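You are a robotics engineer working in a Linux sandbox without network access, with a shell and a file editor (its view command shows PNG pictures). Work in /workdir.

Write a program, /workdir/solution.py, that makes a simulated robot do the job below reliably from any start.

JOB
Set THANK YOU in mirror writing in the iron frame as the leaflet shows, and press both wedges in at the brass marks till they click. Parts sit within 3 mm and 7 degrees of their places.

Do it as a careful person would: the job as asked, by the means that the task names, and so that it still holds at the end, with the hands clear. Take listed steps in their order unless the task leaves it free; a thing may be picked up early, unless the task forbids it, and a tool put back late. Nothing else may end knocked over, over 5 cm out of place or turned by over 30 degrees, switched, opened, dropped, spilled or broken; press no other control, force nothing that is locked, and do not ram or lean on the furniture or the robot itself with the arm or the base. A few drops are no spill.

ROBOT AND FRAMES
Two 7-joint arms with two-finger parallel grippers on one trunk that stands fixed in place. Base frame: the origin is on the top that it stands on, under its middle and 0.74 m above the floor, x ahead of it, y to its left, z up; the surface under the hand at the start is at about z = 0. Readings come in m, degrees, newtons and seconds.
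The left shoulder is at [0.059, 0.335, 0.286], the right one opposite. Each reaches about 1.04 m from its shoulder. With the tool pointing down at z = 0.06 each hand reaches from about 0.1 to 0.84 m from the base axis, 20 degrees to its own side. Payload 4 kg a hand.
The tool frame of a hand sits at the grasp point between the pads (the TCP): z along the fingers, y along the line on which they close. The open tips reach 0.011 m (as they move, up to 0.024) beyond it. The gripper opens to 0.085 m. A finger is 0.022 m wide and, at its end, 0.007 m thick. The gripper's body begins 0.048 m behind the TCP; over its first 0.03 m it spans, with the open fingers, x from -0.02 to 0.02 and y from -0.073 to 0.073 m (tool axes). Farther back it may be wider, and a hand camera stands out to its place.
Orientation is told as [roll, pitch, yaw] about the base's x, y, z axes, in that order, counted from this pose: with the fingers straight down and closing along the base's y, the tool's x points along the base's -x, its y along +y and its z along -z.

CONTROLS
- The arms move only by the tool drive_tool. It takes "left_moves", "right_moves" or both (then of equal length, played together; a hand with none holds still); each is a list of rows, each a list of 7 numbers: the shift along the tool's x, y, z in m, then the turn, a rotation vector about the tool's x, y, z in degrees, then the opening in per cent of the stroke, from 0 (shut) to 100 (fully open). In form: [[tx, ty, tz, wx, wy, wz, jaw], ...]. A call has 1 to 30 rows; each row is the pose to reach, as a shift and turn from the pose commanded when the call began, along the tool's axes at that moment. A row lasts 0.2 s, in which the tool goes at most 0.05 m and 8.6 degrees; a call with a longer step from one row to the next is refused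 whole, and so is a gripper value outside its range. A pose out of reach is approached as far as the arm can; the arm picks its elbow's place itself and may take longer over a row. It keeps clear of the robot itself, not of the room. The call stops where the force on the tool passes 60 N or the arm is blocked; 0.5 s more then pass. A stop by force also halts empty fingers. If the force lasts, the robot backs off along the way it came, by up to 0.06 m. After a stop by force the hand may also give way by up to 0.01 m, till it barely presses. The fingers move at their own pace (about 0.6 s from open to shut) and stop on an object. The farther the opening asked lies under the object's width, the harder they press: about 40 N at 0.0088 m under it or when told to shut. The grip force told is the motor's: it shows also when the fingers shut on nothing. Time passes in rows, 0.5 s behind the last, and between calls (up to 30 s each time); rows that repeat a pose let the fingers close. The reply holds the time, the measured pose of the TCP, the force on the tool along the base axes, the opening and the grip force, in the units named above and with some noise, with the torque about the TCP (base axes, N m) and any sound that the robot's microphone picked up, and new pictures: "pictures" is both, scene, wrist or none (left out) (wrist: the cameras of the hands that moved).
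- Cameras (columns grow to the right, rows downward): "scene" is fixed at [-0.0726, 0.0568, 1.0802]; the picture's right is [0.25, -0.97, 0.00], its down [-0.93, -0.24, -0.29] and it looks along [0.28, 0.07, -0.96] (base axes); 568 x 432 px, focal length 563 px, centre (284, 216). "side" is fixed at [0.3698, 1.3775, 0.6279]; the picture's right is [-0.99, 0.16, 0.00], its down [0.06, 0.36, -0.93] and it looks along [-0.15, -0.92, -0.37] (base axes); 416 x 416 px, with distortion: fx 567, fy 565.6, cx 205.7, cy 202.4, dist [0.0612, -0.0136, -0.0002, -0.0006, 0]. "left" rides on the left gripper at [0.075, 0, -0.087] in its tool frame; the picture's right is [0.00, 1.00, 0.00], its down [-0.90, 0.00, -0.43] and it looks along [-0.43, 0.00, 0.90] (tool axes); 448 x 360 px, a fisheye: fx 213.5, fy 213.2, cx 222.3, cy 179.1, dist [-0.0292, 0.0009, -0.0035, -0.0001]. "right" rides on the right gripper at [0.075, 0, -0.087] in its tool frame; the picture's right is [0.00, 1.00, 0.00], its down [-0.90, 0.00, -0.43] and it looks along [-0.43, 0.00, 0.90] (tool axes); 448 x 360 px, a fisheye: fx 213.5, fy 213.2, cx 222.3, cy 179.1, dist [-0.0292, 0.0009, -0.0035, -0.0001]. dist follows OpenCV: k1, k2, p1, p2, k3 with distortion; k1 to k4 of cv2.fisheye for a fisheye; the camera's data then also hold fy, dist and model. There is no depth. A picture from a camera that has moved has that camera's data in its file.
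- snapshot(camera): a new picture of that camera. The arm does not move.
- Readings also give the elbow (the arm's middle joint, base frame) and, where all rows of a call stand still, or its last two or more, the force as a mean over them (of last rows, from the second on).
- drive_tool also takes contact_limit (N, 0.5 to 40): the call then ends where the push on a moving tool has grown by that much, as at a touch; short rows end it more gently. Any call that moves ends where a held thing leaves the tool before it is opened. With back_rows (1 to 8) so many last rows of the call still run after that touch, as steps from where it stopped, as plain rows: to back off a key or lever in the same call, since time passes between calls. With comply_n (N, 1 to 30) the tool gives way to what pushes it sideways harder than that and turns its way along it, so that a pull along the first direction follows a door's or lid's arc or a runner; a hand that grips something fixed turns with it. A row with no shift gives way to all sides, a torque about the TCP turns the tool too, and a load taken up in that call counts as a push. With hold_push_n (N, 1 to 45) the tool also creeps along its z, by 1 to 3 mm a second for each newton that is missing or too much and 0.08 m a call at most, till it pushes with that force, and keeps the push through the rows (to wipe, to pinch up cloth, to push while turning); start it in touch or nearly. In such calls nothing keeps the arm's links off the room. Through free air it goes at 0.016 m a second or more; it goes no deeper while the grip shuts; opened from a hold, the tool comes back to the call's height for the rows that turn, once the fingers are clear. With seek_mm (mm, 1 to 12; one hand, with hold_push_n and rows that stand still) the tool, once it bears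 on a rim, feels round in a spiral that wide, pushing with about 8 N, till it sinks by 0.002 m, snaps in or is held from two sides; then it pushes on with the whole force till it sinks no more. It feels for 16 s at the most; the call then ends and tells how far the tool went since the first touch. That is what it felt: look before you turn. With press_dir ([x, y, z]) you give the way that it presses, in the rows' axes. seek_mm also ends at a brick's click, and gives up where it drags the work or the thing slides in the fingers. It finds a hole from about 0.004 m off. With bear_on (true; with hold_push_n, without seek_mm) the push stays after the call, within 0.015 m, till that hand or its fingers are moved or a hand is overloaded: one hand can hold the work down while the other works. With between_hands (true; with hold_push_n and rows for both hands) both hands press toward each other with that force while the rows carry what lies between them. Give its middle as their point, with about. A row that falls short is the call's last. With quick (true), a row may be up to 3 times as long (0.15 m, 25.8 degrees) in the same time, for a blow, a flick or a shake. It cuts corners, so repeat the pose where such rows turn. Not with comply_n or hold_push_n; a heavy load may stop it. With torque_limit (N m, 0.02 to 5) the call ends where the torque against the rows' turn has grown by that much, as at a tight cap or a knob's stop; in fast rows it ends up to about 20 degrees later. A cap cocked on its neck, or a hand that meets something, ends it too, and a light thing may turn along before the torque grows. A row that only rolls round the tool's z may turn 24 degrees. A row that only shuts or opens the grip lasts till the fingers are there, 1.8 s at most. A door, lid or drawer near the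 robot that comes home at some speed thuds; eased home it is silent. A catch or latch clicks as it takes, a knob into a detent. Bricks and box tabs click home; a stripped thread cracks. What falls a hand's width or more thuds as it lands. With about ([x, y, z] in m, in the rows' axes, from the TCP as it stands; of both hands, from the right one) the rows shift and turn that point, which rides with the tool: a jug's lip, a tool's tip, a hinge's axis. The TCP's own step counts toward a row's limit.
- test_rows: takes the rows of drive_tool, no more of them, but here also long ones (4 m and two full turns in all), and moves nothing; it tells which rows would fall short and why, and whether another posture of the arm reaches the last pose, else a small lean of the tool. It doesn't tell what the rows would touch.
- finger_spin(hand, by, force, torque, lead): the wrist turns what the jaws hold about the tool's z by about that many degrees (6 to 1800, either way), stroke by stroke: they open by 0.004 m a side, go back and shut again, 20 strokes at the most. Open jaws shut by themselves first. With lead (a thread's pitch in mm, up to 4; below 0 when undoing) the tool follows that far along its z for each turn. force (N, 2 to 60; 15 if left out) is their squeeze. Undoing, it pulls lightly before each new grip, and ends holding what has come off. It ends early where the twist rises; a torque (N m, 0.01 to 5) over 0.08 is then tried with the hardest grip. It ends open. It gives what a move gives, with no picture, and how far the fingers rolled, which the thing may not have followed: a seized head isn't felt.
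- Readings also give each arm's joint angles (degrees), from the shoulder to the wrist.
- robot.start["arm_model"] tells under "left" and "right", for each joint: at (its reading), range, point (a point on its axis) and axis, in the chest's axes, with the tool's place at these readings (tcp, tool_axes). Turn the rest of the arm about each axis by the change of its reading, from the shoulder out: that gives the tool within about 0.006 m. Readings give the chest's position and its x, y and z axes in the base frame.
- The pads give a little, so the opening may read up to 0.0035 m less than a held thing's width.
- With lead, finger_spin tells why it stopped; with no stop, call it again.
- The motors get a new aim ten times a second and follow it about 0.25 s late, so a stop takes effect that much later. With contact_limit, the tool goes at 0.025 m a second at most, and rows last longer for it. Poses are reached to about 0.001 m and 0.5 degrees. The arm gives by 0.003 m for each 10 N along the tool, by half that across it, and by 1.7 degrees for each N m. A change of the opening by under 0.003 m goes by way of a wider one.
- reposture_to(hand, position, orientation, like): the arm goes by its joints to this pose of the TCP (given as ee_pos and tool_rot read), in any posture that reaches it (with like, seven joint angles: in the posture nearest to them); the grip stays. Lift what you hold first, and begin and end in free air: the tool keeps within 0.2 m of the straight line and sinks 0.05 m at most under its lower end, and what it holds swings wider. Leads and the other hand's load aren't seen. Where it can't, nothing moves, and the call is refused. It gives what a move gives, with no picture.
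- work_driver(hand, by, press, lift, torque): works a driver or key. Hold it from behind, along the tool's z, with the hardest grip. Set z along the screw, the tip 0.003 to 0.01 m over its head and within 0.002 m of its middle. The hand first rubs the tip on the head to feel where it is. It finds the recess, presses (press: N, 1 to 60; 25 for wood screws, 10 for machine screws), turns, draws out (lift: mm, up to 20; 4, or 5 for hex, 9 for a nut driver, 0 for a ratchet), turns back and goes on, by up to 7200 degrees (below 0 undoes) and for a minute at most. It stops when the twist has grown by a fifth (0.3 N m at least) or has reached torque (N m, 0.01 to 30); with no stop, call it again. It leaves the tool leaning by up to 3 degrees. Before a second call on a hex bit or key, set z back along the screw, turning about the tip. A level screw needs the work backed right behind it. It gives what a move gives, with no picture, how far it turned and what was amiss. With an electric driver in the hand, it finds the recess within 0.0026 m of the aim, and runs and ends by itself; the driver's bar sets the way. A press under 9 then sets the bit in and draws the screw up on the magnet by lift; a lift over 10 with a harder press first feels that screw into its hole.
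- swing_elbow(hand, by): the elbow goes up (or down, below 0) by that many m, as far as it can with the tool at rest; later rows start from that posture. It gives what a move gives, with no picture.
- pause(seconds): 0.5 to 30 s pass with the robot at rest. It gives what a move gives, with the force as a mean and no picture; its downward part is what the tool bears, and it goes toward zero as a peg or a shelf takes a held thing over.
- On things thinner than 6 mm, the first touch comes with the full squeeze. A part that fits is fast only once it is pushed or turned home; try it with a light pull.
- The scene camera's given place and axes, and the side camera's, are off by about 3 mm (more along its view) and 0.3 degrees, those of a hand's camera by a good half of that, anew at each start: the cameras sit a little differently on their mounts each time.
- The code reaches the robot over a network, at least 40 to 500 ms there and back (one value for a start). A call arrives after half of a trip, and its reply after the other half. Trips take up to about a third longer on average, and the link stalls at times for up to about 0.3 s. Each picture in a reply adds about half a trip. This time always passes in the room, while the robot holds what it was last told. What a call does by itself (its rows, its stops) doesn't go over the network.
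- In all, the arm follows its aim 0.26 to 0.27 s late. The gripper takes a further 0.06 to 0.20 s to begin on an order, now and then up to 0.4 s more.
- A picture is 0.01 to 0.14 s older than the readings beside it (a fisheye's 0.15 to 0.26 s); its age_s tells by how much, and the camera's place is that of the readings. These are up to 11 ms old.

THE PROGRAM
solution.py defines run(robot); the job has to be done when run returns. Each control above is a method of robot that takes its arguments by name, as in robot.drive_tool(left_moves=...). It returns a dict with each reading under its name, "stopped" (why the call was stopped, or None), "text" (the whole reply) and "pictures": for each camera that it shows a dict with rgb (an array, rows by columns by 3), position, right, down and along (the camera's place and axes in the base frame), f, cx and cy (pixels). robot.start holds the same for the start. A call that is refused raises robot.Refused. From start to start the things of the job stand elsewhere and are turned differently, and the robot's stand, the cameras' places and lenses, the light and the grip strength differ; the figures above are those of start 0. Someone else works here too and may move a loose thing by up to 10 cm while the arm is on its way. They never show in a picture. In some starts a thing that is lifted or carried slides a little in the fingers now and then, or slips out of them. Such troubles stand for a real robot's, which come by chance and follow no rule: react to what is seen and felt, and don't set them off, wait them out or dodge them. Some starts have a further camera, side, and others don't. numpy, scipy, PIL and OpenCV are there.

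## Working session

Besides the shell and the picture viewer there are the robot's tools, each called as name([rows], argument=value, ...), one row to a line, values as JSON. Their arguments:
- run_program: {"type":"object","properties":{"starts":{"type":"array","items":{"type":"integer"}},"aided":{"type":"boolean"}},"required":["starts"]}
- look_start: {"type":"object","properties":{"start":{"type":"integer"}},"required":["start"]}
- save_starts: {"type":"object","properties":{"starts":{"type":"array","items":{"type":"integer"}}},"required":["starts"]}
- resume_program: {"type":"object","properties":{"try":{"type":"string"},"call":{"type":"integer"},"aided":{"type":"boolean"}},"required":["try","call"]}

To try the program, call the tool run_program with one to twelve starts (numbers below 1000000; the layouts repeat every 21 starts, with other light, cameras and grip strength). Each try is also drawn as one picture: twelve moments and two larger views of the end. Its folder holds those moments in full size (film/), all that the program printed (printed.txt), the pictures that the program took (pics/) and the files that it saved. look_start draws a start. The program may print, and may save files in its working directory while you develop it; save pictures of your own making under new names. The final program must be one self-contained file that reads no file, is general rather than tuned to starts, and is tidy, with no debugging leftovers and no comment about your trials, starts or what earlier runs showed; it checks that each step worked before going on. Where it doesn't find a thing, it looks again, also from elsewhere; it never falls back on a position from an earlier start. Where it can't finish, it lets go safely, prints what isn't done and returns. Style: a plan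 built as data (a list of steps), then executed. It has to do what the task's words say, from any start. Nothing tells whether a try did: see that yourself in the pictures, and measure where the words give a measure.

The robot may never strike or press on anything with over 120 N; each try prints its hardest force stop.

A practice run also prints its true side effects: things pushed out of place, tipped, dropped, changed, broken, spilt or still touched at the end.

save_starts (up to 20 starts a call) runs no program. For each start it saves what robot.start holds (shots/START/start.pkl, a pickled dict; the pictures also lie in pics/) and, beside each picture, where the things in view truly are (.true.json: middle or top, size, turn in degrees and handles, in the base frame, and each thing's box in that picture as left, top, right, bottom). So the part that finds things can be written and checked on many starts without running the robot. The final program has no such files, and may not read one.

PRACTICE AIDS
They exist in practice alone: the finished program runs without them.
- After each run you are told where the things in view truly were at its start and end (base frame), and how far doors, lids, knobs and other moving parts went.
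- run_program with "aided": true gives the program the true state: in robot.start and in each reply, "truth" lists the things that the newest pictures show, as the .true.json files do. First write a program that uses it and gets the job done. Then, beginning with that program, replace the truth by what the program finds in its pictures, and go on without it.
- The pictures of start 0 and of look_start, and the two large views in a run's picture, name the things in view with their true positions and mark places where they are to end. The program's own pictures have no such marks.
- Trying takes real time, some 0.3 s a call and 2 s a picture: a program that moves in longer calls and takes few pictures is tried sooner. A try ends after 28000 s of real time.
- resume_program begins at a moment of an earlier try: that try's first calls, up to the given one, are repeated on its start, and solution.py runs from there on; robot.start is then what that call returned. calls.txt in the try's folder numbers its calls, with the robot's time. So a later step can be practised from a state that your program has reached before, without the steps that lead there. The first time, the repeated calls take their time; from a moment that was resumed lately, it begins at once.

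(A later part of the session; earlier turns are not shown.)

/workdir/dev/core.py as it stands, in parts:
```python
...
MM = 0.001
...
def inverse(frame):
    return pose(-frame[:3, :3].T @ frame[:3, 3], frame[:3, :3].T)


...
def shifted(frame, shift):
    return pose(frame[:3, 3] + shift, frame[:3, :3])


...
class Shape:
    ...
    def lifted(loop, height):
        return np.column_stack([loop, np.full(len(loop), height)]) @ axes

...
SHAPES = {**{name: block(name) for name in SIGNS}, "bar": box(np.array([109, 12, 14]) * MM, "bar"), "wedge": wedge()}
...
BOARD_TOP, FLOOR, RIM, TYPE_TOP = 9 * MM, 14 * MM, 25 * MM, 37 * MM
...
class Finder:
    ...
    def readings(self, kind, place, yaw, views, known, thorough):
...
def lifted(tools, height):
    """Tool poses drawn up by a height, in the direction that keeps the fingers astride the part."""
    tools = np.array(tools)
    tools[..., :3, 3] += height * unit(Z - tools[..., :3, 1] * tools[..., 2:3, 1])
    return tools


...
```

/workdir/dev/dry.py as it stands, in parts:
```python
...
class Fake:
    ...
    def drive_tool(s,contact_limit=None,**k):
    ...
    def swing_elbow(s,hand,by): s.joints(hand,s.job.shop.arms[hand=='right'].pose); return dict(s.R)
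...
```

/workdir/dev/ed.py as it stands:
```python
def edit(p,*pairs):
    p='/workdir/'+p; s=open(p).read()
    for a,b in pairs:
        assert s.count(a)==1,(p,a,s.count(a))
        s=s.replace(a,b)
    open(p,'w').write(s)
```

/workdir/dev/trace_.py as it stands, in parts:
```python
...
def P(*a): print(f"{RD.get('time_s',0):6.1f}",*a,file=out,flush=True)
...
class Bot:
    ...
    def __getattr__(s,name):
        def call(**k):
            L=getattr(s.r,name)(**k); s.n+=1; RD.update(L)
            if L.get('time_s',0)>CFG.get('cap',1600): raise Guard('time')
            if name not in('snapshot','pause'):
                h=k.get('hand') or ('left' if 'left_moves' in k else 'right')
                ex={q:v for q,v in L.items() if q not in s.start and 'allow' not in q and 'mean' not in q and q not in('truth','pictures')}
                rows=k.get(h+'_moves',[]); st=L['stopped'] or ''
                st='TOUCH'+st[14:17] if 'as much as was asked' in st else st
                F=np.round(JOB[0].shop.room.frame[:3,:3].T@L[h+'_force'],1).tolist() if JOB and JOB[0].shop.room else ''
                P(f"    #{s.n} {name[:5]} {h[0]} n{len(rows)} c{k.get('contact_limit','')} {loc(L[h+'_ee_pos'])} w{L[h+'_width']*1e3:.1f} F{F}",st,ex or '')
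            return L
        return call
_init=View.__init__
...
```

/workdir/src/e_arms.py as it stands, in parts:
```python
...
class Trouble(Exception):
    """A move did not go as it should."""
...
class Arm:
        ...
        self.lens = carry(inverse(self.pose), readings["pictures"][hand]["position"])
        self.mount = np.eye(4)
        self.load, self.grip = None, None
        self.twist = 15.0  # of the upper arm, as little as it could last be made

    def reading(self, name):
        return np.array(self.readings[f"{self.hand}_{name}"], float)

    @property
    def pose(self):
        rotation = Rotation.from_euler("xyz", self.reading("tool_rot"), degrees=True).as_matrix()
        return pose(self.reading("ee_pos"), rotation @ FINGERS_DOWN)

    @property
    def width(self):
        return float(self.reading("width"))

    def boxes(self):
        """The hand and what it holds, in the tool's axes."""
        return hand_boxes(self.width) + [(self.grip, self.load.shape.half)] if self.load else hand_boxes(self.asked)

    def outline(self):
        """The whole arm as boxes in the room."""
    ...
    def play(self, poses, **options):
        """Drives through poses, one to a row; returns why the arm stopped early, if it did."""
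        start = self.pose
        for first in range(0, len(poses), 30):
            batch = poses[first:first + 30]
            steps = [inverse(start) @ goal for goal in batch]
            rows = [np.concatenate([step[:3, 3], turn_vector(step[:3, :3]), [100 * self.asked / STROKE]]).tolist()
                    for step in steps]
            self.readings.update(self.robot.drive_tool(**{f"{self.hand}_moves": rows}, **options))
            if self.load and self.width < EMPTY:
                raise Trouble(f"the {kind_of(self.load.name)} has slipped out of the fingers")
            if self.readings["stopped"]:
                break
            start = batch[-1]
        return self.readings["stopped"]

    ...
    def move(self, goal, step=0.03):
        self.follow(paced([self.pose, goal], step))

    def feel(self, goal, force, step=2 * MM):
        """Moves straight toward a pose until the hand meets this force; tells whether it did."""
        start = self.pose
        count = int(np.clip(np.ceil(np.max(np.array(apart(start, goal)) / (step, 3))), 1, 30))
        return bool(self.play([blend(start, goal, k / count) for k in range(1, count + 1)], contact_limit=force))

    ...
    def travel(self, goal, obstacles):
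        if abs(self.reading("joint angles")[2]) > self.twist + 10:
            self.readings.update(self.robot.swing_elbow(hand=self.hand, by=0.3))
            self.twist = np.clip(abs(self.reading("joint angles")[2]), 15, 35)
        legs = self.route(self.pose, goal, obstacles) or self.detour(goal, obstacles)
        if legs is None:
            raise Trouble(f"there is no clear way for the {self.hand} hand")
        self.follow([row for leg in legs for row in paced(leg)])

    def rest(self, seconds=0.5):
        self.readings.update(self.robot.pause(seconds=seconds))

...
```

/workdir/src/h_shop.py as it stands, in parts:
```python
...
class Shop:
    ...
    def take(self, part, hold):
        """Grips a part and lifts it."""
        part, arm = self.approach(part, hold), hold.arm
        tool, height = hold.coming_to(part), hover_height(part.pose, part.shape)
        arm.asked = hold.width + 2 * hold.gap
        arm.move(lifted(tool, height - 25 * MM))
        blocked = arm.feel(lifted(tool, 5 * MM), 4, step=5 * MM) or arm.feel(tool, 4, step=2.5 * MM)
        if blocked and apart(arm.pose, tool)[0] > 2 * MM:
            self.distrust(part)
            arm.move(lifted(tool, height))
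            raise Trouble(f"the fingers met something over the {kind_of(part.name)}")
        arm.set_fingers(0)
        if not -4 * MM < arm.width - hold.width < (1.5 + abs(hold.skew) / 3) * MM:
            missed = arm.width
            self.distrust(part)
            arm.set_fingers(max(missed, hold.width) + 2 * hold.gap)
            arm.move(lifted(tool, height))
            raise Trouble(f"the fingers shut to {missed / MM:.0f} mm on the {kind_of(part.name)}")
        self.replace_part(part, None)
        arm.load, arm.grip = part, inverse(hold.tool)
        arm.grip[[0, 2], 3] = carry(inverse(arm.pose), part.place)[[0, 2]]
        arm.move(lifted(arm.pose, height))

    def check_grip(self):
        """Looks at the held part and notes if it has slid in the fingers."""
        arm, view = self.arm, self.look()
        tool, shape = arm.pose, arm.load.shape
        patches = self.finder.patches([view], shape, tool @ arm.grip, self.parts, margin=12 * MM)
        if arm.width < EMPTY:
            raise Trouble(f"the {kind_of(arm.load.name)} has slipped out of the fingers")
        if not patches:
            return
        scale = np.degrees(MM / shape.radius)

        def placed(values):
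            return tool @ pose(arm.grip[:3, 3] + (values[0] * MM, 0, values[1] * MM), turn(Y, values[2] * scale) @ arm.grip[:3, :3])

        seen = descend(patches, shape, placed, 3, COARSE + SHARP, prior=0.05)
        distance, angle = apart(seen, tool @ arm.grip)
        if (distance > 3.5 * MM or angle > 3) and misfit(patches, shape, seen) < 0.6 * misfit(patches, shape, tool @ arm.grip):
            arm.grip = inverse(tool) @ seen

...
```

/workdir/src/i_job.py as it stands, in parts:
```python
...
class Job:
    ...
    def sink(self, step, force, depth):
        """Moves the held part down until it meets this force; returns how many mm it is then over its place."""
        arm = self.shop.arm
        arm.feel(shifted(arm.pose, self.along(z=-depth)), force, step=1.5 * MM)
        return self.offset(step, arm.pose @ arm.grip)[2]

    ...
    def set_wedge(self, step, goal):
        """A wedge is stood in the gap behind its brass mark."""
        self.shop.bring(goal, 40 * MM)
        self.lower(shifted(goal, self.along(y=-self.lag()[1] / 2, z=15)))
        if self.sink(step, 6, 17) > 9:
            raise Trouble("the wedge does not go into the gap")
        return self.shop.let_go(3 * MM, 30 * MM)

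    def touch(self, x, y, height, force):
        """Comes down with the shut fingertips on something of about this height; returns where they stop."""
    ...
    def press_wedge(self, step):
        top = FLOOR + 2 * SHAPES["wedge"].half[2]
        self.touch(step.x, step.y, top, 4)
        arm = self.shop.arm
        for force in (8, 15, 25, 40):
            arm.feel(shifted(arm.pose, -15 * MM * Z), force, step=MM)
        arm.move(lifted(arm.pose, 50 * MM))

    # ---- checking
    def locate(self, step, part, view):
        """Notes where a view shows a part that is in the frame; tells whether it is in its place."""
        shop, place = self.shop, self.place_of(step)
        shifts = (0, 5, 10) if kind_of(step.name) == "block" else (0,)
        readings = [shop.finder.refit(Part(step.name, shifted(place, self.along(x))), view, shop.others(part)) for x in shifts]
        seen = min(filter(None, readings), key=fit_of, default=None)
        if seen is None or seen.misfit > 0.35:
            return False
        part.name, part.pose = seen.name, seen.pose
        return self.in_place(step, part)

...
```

View /workdir/view/a.png

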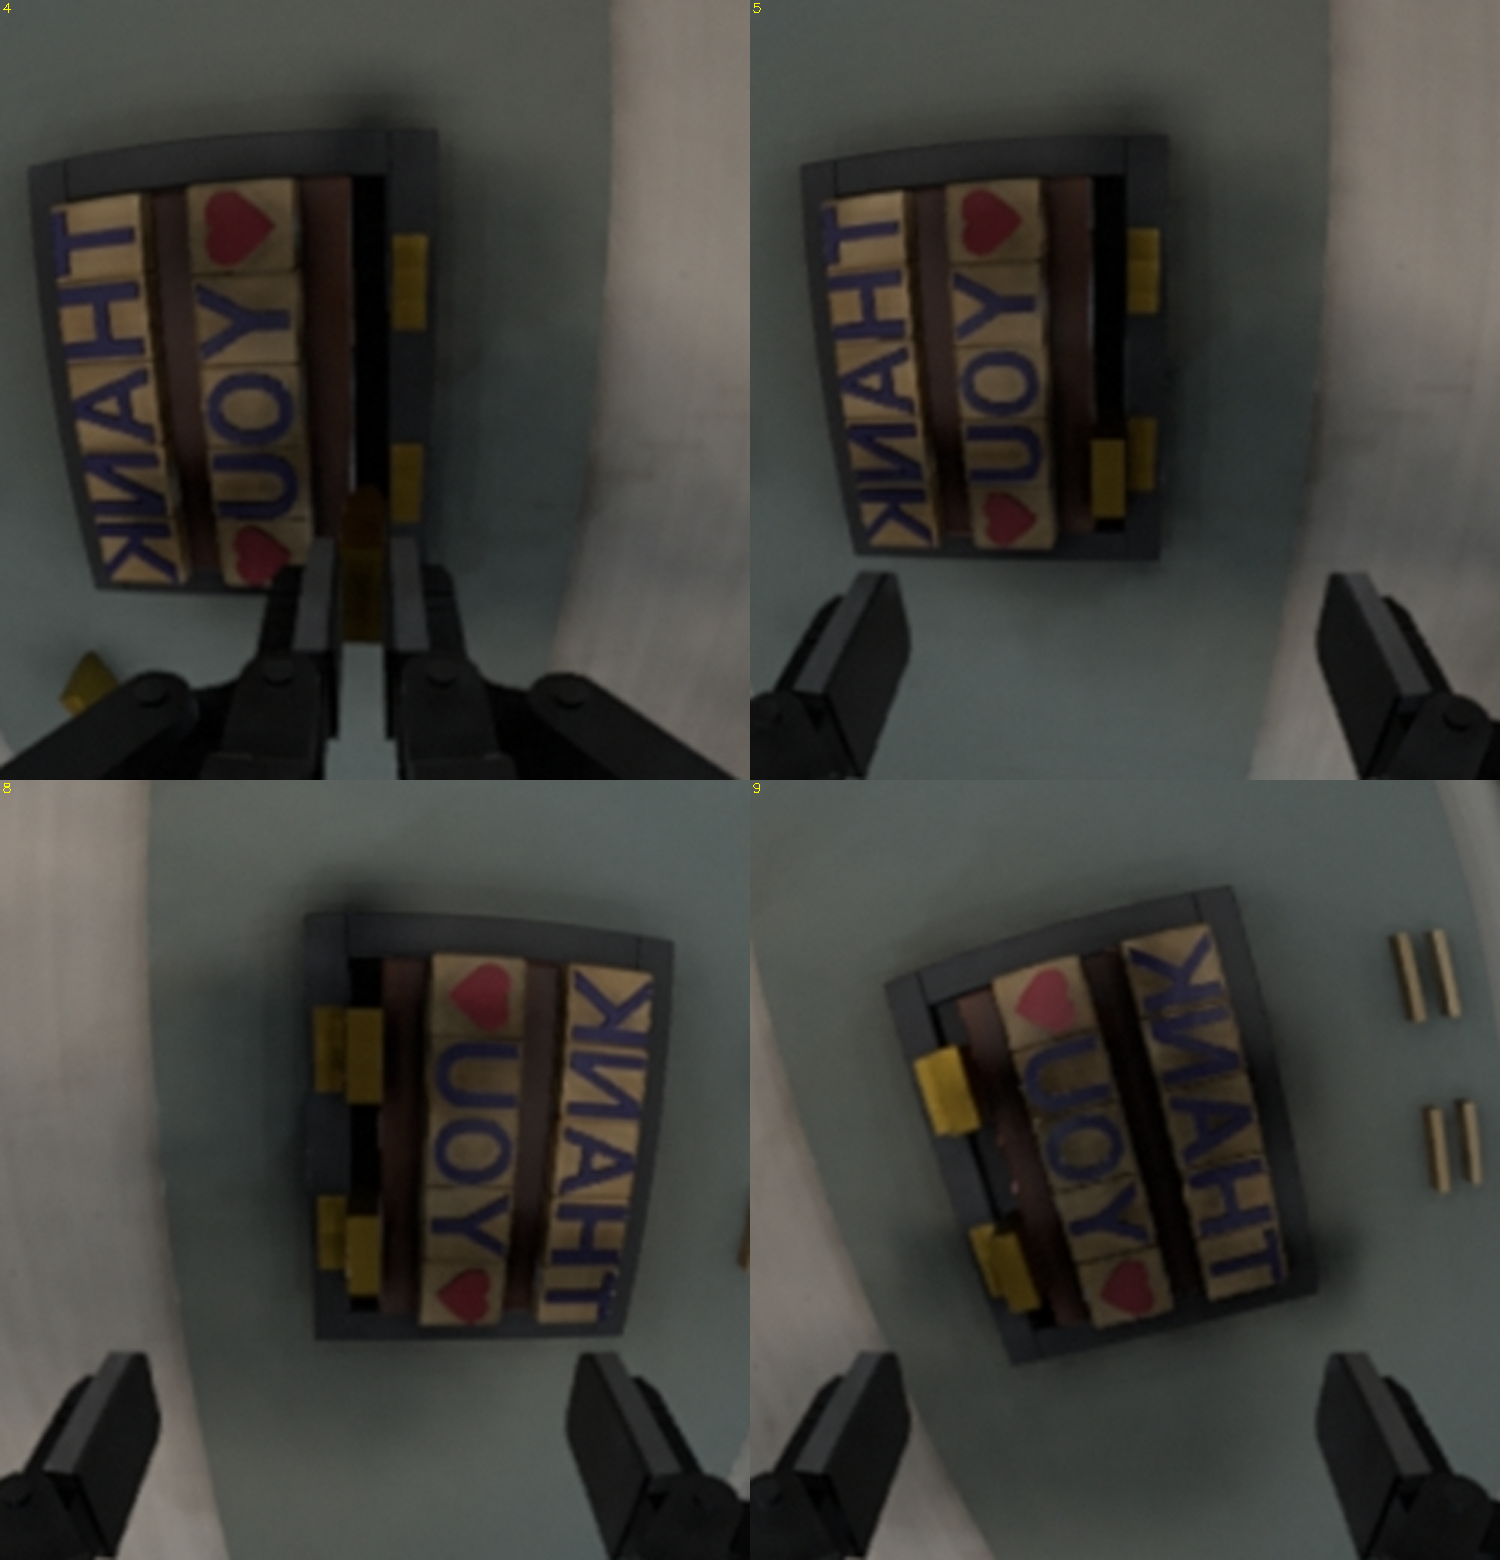

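```bash
cd /workdir && python - <<'E'
import sys; sys.path.insert(0,'dev')
from ed import edit
edit('src/e_arms.py',
('''    def reading(self, name):
''','''    def note(self, reply):
        """Takes in a reply's readings; what was heard adds up until a part is taken."""
        self.readings.update(reply, sounds=f"{self.readings.get('sounds', '')} {reply.get('heard', '')}".strip())

    def reading(self, name):
'''),
('''self.readings.update(self.robot.drive_tool(**{f"{self.hand}_moves": rows}, **options))''','''self.note(self.robot.drive_tool(**{f"{self.hand}_moves": rows}, **options))'''),
('''self.readings.update(self.robot.swing_elbow(hand=self.hand, by=0.3))''','''self.note(self.robot.swing_elbow(hand=self.hand, by=0.3))'''),
('''self.readings.update(self.robot.pause(seconds=seconds))''','''self.note(self.robot.pause(seconds=seconds))'''))
edit('src/h_shop.py',
('''        arm.load, arm.grip = part, inverse(hold.tool)
''','''        arm.load, arm.grip, self.readings["sounds"] = part, inverse(hold.tool), ""
'''),
('''    def check_grip(self):
''','''    @property
    def clicked(self):
        """Whether a click has been heard since the last part was taken."""
        return any(word in self.readings["sounds"] for word in ("snap", "click"))

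    def check_grip(self):
'''))
edit('src/i_job.py',
('''        if self.sink(step, 6, 17) > 9:''','''        if self.sink(step, 8, 19) > 9:'''),
('''        top = FLOOR + 2 * SHAPES["wedge"].half[2]
        self.touch(step.x, step.y, top, 4)
        arm = self.shop.arm
        for force in (8, 15, 25, 40):
            arm.feel(shifted(arm.pose, -15 * MM * Z), force, step=MM)
        arm.move(lifted(arm.pose, 50 * MM))
''','''        """Presses on a wedge, harder each time, until it has been heard to click."""
        shop = self.shop
        self.touch(step.x, step.y, FLOOR + 2 * SHAPES["wedge"].half[2], 8)
        for force in (15, 25, 40):
            if not shop.clicked:
                shop.arm.feel(shifted(shop.arm.pose, -15 * MM * Z), force, step=MM)
        shop.arm.move(lifted(shop.arm.pose, 50 * MM))
        if not shop.clicked:
            raise Trouble("the wedge has not clicked")
'''),
('''        if seen is None or seen.misfit > 0.35:
            return False
        part.name''','''        if seen is None or seen.misfit > (0.6 if part in self.done and step.name == "bar" else 0.35):
            return False
        part.name'''))
edit('dev/trace_.py',("""ex={q:v for q,v in L.items() if q not in s.start and""","""ex={q:v for q,v in L.items() if q not in s.start and 'stopped in' not in q and"""),
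("""            return L
""","""            elif L.get('heard'): P('    heard',L['heard'])
            return L
"""))
E
python dev/build.py; echo '{"troubles":8,"cap":1600}' > dev/cfg.json
```

```text
2086 lines
```

run_program(starts=[29], aided=true)

```text
start 29: the program ran to its end; ended at 998 s after 610 calls; force stops 0; side effects: none; picture: runs/014_start29/film.png
truly, at the start (base frame, m): letter t block middle [0.501, -0.136, 0.021], turned 158.0 degrees; letter h block middle [0.409, -0.073, 0.021], turned 114.0 degrees; letter a block middle [0.308, 0.088, 0.021], turned -6.0 degrees; letter n block middle [0.644, -0.187, 0.011], turned 172.0 degrees; letter k block middle [0.206, -0.364, 0.012], turned -172.0 degrees; spacing bar middle [0.188, -0.156, 0.006], turned -31.0 degrees; heart block middle [0.569, -0.317, 0.021], turned 168.0 degrees; letter y block middle [0.389, -0.325, 0.021], turned -39.0 degrees; letter o block middle [0.532, -0.219, 0.021], turned -100.0 degrees; letter u block middle [0.107, -0.043, 0.021], turned -153.0 degrees; heart block middle [0.282, -0.285, 0.012], turned -161.0 degrees; spacing bar middle [0.457, -0.219, 0.016], turned -144.0 degrees; brass wedge middle [0.442, -0.004, 0.005], turned 123.0 degrees; brass wedge middle [0.512, -0.076, 0.014], turned -36.0 degrees; type setting leaflet middle [0.54, 0.058, 0.133], turned -45.0 degrees; letter r block middle [0.473, -0.356, 0.021], turned -45.0 degrees
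truly, at the end (base frame, m): letter t block middle [0.398, -0.146, 0.026], turned -45.0 degrees; letter h block middle [0.383, -0.131, 0.026], turned -45.0 degrees; letter a block middle [0.367, -0.115, 0.026], turned -45.0 degrees; letter n block middle [0.351, -0.099, 0.026], turned 135.0 degrees; letter k block middle [0.335, -0.084, 0.026], turned -45.0 degrees; spacing bar middle [0.327, -0.155, 0.021], turned 135.0 degrees; heart block middle [0.371, -0.172, 0.026], turned -45.0 degrees; letter y block middle [0.355, -0.156, 0.026], turned -45.0 degrees; letter o block middle [0.339, -0.14, 0.026], turned 135.0 degrees; letter u block middle [0.324, -0.125, 0.026], turned -45.0 degrees; heart block middle [0.309, -0.11, 0.026], turned -45.0 degrees; spacing bar middle [0.353, -0.128, 0.021], turned -45.0 degrees; brass wedge middle [0.339, -0.182, 0.028], turned -46.0 degrees; brass wedge middle [0.299, -0.142, 0.028], turned 135.0 degrees
real 1450 views 102
```

```bash
cd /workdir && grep -v "^ *[0-9.]* *#\|look =\|refit\|lag =" runs/014_start29/dev.txt | cut -c1-190 | awk 'NR<=140'; grep -c heard runs/014_start29/dev.txt; grep heard runs/014_start29/dev.txt | cut -c1-150
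```

```text
   0.0 > park right
  14.3 > survey
  49.8 > park left
 102.5   discover = [<heart [60.2, -150.0, 11.5] yaw-116.6 t0 m0.06 l2.55> <heart [286.2, 30.4, 20.5] yaw-146.9 t0 m0.07 l1.62> <wedge [-25.8, 162.1, 4.5] yaw167.8 t90 m0.04 l0.16> <O [246.2
 102.5 > carry_out K at -44, 30 mm
 102.5   setting_hold <K [62.1, -261.7, 11.5] yaw-129.6 t0 m0.14 l0.98> = None (0.0s)
 102.5   turning_hold <K [62.1, -261.7, 11.5] yaw-129.6 t0 m0.14 l0.98> = <right w25 g6 a[0.5, 0.0, -0.87] p[-10.0, 0.0, 18.0] ->[195.0, -185.0, 11.5]> (1.2s)
 102.5 > take <K [62.1, -261.7, 11.5] yaw-129.6 t0 m0.14 l0.98> <right w25 g6 a[0.5, 0.0, -0.87] p[-10.0, 0.0, 18.0] ->[195.0, -185.0, 11.5]>
 123.8   read block  [13, 14, 15, 16, 17] <K [62.1, -261.2, 11.5] yaw-127.6 t0 m0.10 l1.59> (0.3s)
 130.8 > put_down [195.0, -185.0, 11.5]
 134.2   grip [0.0, 0.0, 0.0] [0.0, 0.0, 0.0]
 141.8   let_go = <K [194.9, -185.1, 11.6] yaw-90.1 t0 m0.00 l0.00> (1.8s)
 144.2   read block  [19] <K [194.9, -184.9, 11.5] yaw-90.1 t0 m0.09 l2.10> (0.2s)
 144.2   setting_hold <K [194.9, -184.9, 11.5] yaw-90.1 t0 m0.09 l2.10> = <right w25 g6 a[0.0, 0.0, -1.0] p[4.0, 0.0, 26.0] ->[-43.9, 29.7, 25.5]> (0.0s)
 144.2 > take <K [194.9, -184.9, 11.5] yaw-90.1 t0 m0.09 l2.10> <right w25 g6 a[0.0, 0.0, -1.0] p[4.0, 0.0, 26.0] ->[-43.9, 29.7, 25.5]>
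 147.8   read block  [19, 20] <K [194.8, -184.7, 11.5] yaw-90.4 t0 m0.08 l2.91> (0.3s)
 161.0   grip [0.0, 0.0, 0.0] [0.0, 0.0, 0.0]
 170.0   sink = 0.0861 (2.0s)
 172.6   let_go = <K [-42.7, 29.1, 25.6] yaw0.1 t0 m0.00 l0.00> (2.3s)
 175.3   locate K v22 [1.6, -0.5, 0.0] 0.0 [np.float32(0.11), np.float32(0.13), np.float32(0.14)] True frame [-0.9, -0.4]
 175.3 > carry_out N at -22, 30 mm
 175.3 > inspect <O [246.2, 173.4, 11.5] yaw93.3 t180 m0.05 l8.74>
 186.1   read block thorough [23, 24] <U [246.0, 175.4, 10.5] yaw0.0 t90 m0.02 l1.81> (1.1s)
 186.1   inspect = <U [246.0, 175.4, 10.5] yaw0.0 t90 m0.02 l1.81> (12.7s)
 186.1   turning_hold <U [246.0, 175.4, 10.5] yaw0.0 t90 m0.02 l1.81> = <right w25 g6 a[-0.97, 0.0, 0.26] p[17.0, 0.0, -13.0] ->[195.0, 10.0, 19.5]> (1.7s)
 186.1 > take <U [246.0, 175.4, 10.5] yaw0.0 t90 m0.02 l1.81> <right w25 g6 a[-0.97, 0.0, 0.26] p[17.0, 0.0, -13.0] ->[195.0, 10.0, 19.5]>
 201.0 > put_down [195.0, 10.0, 19.5]
 204.1   grip [0.0, 0.0, 0.0] [0.0, 0.0, 0.0]
 211.8   let_go = <U [194.8, 9.7, 19.2] yaw104.9 t90 m0.00 l0.00> (2.4s)
 214.1   read block  [27] <O [195.0, 9.4, 20.5] yaw104.5 t180 m0.11 l3.57> (0.1s)
 214.1 > inspect <U [194.8, 9.7, 19.2] yaw104.9 t90 m0.00 l0.00>
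 220.8   read block thorough [28, 29] <N [194.8, 10.5, 19.5] yaw0.0 t90 m0.03 l1.71> (1.1s)
 220.8   inspect = <N [194.8, 10.5, 19.5] yaw0.0 t90 m0.03 l1.71> (9.9s)
 220.8   turning_hold <N [194.8, 10.5, 19.5] yaw0.0 t90 m0.03 l1.71> = <right w25 g6 a[-0.87, 0.0, -0.5] p[21.0, 0.0, 12.0] ->[330.0, -50.0, 11.5]> (2.7s)
 220.8 > take <N [194.8, 10.5, 19.5] yaw0.0 t90 m0.03 l1.71> <right w25 g6 a[-0.87, 0.0, -0.5] p[21.0, 0.0, 12.0] ->[330.0, -50.0, 11.5]>
 234.4 > put_down [330.0, -50.0, 11.5]
 241.2   grip [2.2, 0.0, -3.9] [-0.0, 2.4, 0.0]
 248.1   let_go = <N [329.6, -49.5, 15.9] yaw-59.8 t0 m0.00 l0.00> (3.8s)
 250.6   read block  [32] <N [328.8, -48.8, 11.5] yaw-58.9 t0 m0.09 l3.76> (0.2s)
 250.6   setting_hold <N [328.8, -48.8, 11.5] yaw-58.9 t0 m0.09 l3.76> = <right w25 g6 a[0.0, 0.0, -1.0] p[4.0, 0.0, 26.0] ->[-22.8, 29.3, 25.5]> (0.0s)
 250.6 > take <N [328.8, -48.8, 11.5] yaw-58.9 t0 m0.09 l3.76> <right w25 g6 a[0.0, 0.0, -1.0] p[4.0, 0.0, 26.0] ->[-22.8, 29.3, 25.5]>
 256.0   read block  [32, 33] <N [328.8, -48.7, 11.5] yaw-59.2 t0 m0.13 l1.30> (0.2s)
 267.6   grip [0.0, 0.0, 0.0] [0.0, 0.0, 0.0]
 277.9   sink = 0.1838 (3.2s)
 280.8   let_go = <N [-21.7, 29.0, 25.7] yaw0.4 t0 m0.00 l0.00> (2.9s)
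 283.1   locate N v35 [1.3, -0.6, 0.0] 2.2 [np.float32(0.14), np.float32(0.13), np.float32(0.8)] True frame [-1.0, -0.3]
 283.1 > carry_out A at 0, 30 mm
 283.1   setting_hold <A [-185.4, 131.5, 20.5] yaw39.8 t0 m0.09 l1.35> = <right w25 g6 a[0.0, 0.0, -1.0] p[4.0, 0.0, 26.0] ->[-0.8, 29.4, 25.5]> (0.0s)
 283.1 > take <A [-185.4, 131.5, 20.5] yaw39.8 t0 m0.09 l1.35> <right w25 g6 a[0.0, 0.0, -1.0] p[4.0, 0.0, 26.0] ->[-0.8, 29.4, 25.5]>
 286.9   read block  [13, 14, 15, 16, 36] <A [-185.1, 131.4, 20.5] yaw40.1 t0 m0.10 l1.72> (0.2s)
 297.9   grip [0.0, 0.0, 0.0] [0.0, 0.0, 0.0]
 308.1   sink = -0.3 (5.8s)
 310.8   let_go = <A [0.7, 29.4, 25.2] yaw0.0 t0 m0.00 l0.00> (4.4s)
 313.1   locate A v38 [1.4, -0.2, 0.0] 0.5 [np.float32(0.09), np.float32(0.09), np.float32(0.83)] True frame [-0.5, -0.2]
 313.1 > carry_out H at 23, 30 mm
 313.1   setting_hold <H [-0.1, 90.2, 20.5] yaw158.7 t0 m0.11 l2.04> = <right w25 g6 a[0.0, 0.0, -1.0] p[4.0, 0.0, 26.0] ->[22.0, 29.5, 25.5]> (0.0s)
 313.1 > take <H [-0.1, 90.2, 20.5] yaw158.7 t0 m0.11 l2.04> <right w25 g6 a[0.0, 0.0, -1.0] p[4.0, 0.0, 26.0] ->[22.0, 29.5, 25.5]>
 316.1   read block  [13, 14, 15, 16, 39] <H [-0.1, 89.9, 20.5] yaw158.9 t0 m0.16 l1.38> (0.3s)
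 329.6   grip [0.0, 0.0, 0.0] [0.0, 0.0, 0.0]
 339.9   sink = -0.1186 (3.6s)
 342.7   let_go = <H [22.8, 29.3, 25.4] yaw-0.1 t0 m0.00 l0.00> (3.7s)
 345.2   locate H v41 [-0.3, 0.1, 0.0] 0.9 [np.float32(0.1), np.float32(0.08), np.float32(0.55)] True frame [0.7, -0.4]
 345.2 > carry_out T at 44, 30 mm
 345.2   setting_hold <T [110.6, 110.2, 20.5] yaw-156.6 t0 m0.09 l1.88> = <right w25 g6 a[0.0, 0.0, -1.0] p[4.0, 0.0, 26.0] ->[44.2, 29.4, 25.5]> (0.0s)
 345.2 > take <T [110.6, 110.2, 20.5] yaw-156.6 t0 m0.09 l1.88> <right w25 g6 a[0.0, 0.0, -1.0] p[4.0, 0.0, 26.0] ->[44.2, 29.4, 25.5]>
 350.1   read block  [13, 14, 15, 16, 42] <T [109.6, 109.8, 20.5] yaw-155.8 t0 m0.09 l2.33> (0.4s)
 364.3   grip [0.0, 0.0, 0.0] [0.0, 0.0, 0.0]
 374.1   sink = -0.1044 (8.7s)
 379.4   let_go = <T [44.4, 29.3, 27.1] yaw0.1 t0 m0.00 l0.00> (3.0s)
 381.9   locate T v44 [1.8, -0.3, 0.0] 0.0 [np.float32(0.07), np.float32(0.08), np.float32(0.69)] True frame [-0.5, -0.1]
 381.9 > carry_out bar at 0, 11 mm
 381.9   setting_hold <bar [136.8, 20.2, 16.0] yaw-98.7 t0 m0.07 l0.34> = <right w12 g6 a[-0.1, 0.0, -0.99] p[43.0, 0.0, 25.0] ->[-0.6, 11.1, 21.0]> (0.0s)
 381.9 > take <bar [136.8, 20.2, 16.0] yaw-98.7 t0 m0.07 l0.34> <right w12 g6 a[-0.1, 0.0, -0.99] p[43.0, 0.0, 25.0] ->[-0.6, 11.1, 21.0]>
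 387.2   read bar  [13, 14, 15, 16, 45] <bar [136.8, 20.2, 16.0] yaw-98.8 t0 m0.06 l0.89> (0.4s)
 399.4   grip [0.0, 0.0, 0.0] [0.0, 0.0, 0.0]
 411.2   let_go = <bar [-1.2, 11.0, 32.7] yaw0.1 t6 m0.00 l0.00> (4.9s)
 418.6   touch 0.04 0.0037 0.028 6 = 0.02768 (11.0s)
 422.6   locate bar v47 [0.8, -0.2, 0.0] 0.2 [np.float32(0.15)] True frame [-0.5, -0.1]
 422.6 > carry_out heart at -44, -7 mm
 422.6   setting_hold <heart [60.2, -150.0, 11.5] yaw-116.6 t0 m0.06 l2.55> = <left w25 g6 a[0.0, 0.0, -1.0] p[4.0, 0.0, 29.0] ->[-44.9, -7.4, 25.5]> (0.0s)
 422.6 > take <heart [60.2, -150.0, 11.5] yaw-116.6 t0 m0.06 l2.55> <left w25 g6 a[0.0, 0.0, -1.0] p[4.0, 0.0, 29.0] ->[-44.9, -7.4, 25.5]>
 422.6 > park right
 436.1   read block  [13, 14, 15, 16, 48] <heart [60.5, -149.5, 11.5] yaw-115.6 t0 m0.06 l2.59> (0.2s)
 450.1   grip [0.0, 0.0, 0.0] [0.0, 0.0, 0.0]
 460.8   sink = 0.025 (5.3s)
 463.4   let_go = <heart [-45.0, -7.6, 25.5] yaw0.2 t0 m0.00 l0.00> (3.2s)
 465.7   locate heart v50 [-0.5, -0.1, 0.0] 0.4 [np.float32(0.08), np.float32(0.09), np.float32(0.11)] True frame [0.1, -0.2]
 465.7 > carry_out U at -23, -7 mm
 465.7   setting_hold <U [-234.7, -103.9, 20.5] yaw-107.5 t0 m0.26 l0.59> = None (0.0s)
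 465.7   turning_hold <U [-234.7, -103.9, 20.5] yaw-107.5 t0 m0.26 l0.59> = <left w21 g6 a[0.0, -0.26, -0.97] p[0.0, 9.0, 17.0] ->[-135.0, -5.0, 20.5]> (0.9s)
 465.7 > take <U [-234.7, -103.9, 20.5] yaw-107.5 t0 m0.26 l0.59> <left w21 g6 a[0.0, -0.26, -0.97] p[0.0, 9.0, 17.0] ->[-135.0, -5.0, 20.5]>
 470.4   read block  [13, 14, 15, 16, 51] <U [-235.2, -103.6, 20.5] yaw-107.0 t0 m0.18 l1.17> (0.2s)
 478.0 > put_down [-135.0, -5.0, 20.5]
 482.9   grip [0.0, 0.0, 0.0] [0.0, 0.0, 0.0]
 491.2   let_go = <U [-134.9, -4.9, 20.0] yaw-104.7 t0 m0.00 l0.00> (2.8s)
 493.5   read block  [53] <U [-134.4, -5.2, 20.5] yaw-105.1 t0 m0.11 l2.07> (0.2s)
 493.5   setting_hold <U [-134.4, -5.2, 20.5] yaw-105.1 t0 m0.11 l2.07> = <left w25 g6 a[0.0, 0.0, -1.0] p[4.0, 0.0, 29.0] ->[-22.8, -7.5, 25.5]> (0.0s)
 493.5 > take <U [-134.4, -5.2, 20.5] yaw-105.1 t0 m0.11 l2.07> <left w25 g6 a[0.0, 0.0, -1.0] p[4.0, 0.0, 29.0] ->[-22.8, -7.5, 25.5]>
 498.6   read block  [53, 54] <U [-133.6, -5.2, 20.5] yaw-105.0 t0 m0.12 l1.88> (0.3s)
 510.6   grip [0.0, 0.0, 0.0] [0.0, 0.0, 0.0]
 521.1   sink = 0.372 (2.7s)
 524.3   let_go = <U [-23.4, -7.7, 25.9] yaw0.2 t0 m0.00 l0.00> (3.0s)
 526.9   locate U v56 [-1.1, -0.4, 0.0] 0.6 [np.float32(0.1), np.float32(0.12), np.float32(0.57)] True frame [0.5, 0.1]
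 526.9 > carry_out O at -1, -7 mm
 526.9   setting_hold <O [190.0, 73.3, 20.5] yaw126.0 t0 m0.14 l1.01> = <right w25 g6 a[0.0, 0.0, -1.0] p[4.0, 0.0, 29.0] ->[-0.9, -7.2, 25.5]> (0.0s)
 526.9 > take <O [190.0, 73.3, 20.5] yaw126.0 t0 m0.14 l1.01> <right w25 g6 a[0.0, 0.0, -1.0] p[4.0, 0.0, 29.0] ->[-0.9, -7.2, 25.5]>
 526.9 > park left
 537.1   read block  [13, 14, 15, 16, 57] <O [189.9, 72.9, 20.5] yaw127.1 t0 m0.15 l0.96> (0.3s)
 550.0   grip [0.0, 0.0, 0.0] [0.0, 0.0, 0.0]
 561.1   sink = -0.1115 (3.2s)
 564.0   let_go = <O [-2.6, -7.3, 25.4] yaw-0.1 t0 m0.00 l0.00> (3.2s)
 566.5   locate O v59 [-1.5, -0.3, 0.0] 0.1 [np.float32(0.08), np.float32(0.09), np.float32(0.73)] True frame [0.6, -0.4]
 566.5 > carry_out Y at 21, -7 mm
 566.5   setting_hold <Y [164.4, -102.6, 20.5] yaw6.7 t0 m0.14 l0.76> = <right w25 g6 a[0.0, 0.0, -1.0] p[4.0, 0.0, 29.0] ->[21.7, -7.6, 25.5]> (0.0s)
 566.5 > take <Y [164.4, -102.6, 20.5] yaw6.7 t0 m0.14 l0.76> <right w25 g6 a[0.0, 0.0, -1.0] p[4.0, 0.0, 29.0] ->[21.7, -7.6, 25.5]>
 569.9   read block  [13, 14, 15, 16, 60] <Y [164.2, -102.7, 20.5] yaw6.4 t0 m0.13 l1.02> (0.3s)
 580.2   grip [0.0, 0.0, 0.0] [0.0, 0.0, 0.0]
 590.9   sink = -0.1121 (4.8s)
 593.5   let_go = <Y [20.5, -7.1, 25.4] yaw-0.2 t0 m0.00 l0.00> (3.1s)
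 595.8   locate Y v62 [-0.8, 0.0, 0.0] 0.0 [np.float32(0.06), np.float32(0.07), np.float32(0.74)] True frame [-0.3, 0.1]
 595.8 > carry_out heart at 44, -7 mm
 595.8   setting_hold <heart [286.2, 30.4, 20.5] yaw-147.1 t0 m0.07 l1.62> = <right w25 g6 a[0.0, 0.0, -1.0] p[4.0, 0.0, 29.0] ->[43.4, -7.1, 25.5]> (0.0s)
 595.8 > take <heart [286.2, 30.4, 20.5] yaw-147.1 t0 m0.07 l1.62> <right w25 g6 a[0.0, 0.0, -1.0] p[4.0, 0.0, 29.0] ->[43.4, -7.1, 25.5]>
 599.6   read block  [13, 14, 15, 16, 63] <heart [285.6, 30.7, 20.5] yaw-148.2 t0 m0.05 l2.81> (0.3s)
 612.9   grip [0.0, 0.0, 0.0] [0.0, 0.0, 0.0]
 623.3   sink = 0.08728 (7.6s)
 628.7   let_go = <heart [42.7, -6.9, 26.8] yaw0.1 t0 m0.00 l0.00> (4.0s)
 631.2   locate heart v65 [0.4, -0.8, 0.0] 0.5 [np.float32(0.05), np.float32(0.05), np.float32(0.05)] True frame [-0.7, 0.2]
 631.2 > carry_out bar at 0, -26 mm
 631.2 > inspect <bar [-96.9, -126.0, 7.0] yaw-166.1 t0 m0.08 l0.03>
 641.8   read bar thorough [66, 67] <bar [-96.9, -126.1, 6.0] yaw-166.1 t90 m0.08 l0.42> (2.2s)
 641.8   inspect = <bar [-96.9, -126.1, 6.0] yaw-166.1 t90 m0.08 l0.42> (13.3s)
 641.8   turning_hold <bar [-96.9, -126.1, 6.0] yaw-166.1 t90 m0.08 l0.42> = <right w14 g6 a[0.5, -0.87, 0.0] p[6.0, 26.0, 0.0] ->[-135.0, 25.0, 63.5]> (0.7s)
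 641.8 > take <bar [-96.9, -126.1, 6.0] yaw-166.1 t90 m0.08 l0.42> <right w14 g6 a[0.5, -0.87, 0.0] p[6.0, 26.0, 0.0] ->[-135.0, 25.0, 63.5]>
 656.9 > put_down [-135.0, 25.0, 63.5]
 665.4   grip [0.0, 0.0, 0.0] [0.0, 0.0, 0.0]
 673.2   let_go = <bar [-135.1, 24.7, 64.6] yaw-33.7 t90 m0.00 l0.00> (2.8s)
 675.7   read bar  [70] <bar [-136.5, 22.8, 63.5] yaw-53.1 t90 m0.07 l47.94> (0.1s)
 675.7 > inspect <bar [-135.1, 24.7, 64.6] yaw-33.7 t90 m0.00 l0.00>
 685.2   read bar thorough [71, 72] <bar [-134.6, 24.8, 63.5] yaw-58.7 t90 m0.08 l32.64> (0.6s)
2
 817.3     #505 drive r n13 c8 [-28.4, -37.8, 58.4] w8.7 F[-0.1, 0.4, 1.6] TOUCH 13 {'heard': 'snap'}
 974.0     #596 drive r n13 c8 [28.7, -37.0, 58.1] w8.8 F[4.1, 0.0, 0.5] TOUCH 13 {'heard': 'snap'}
```

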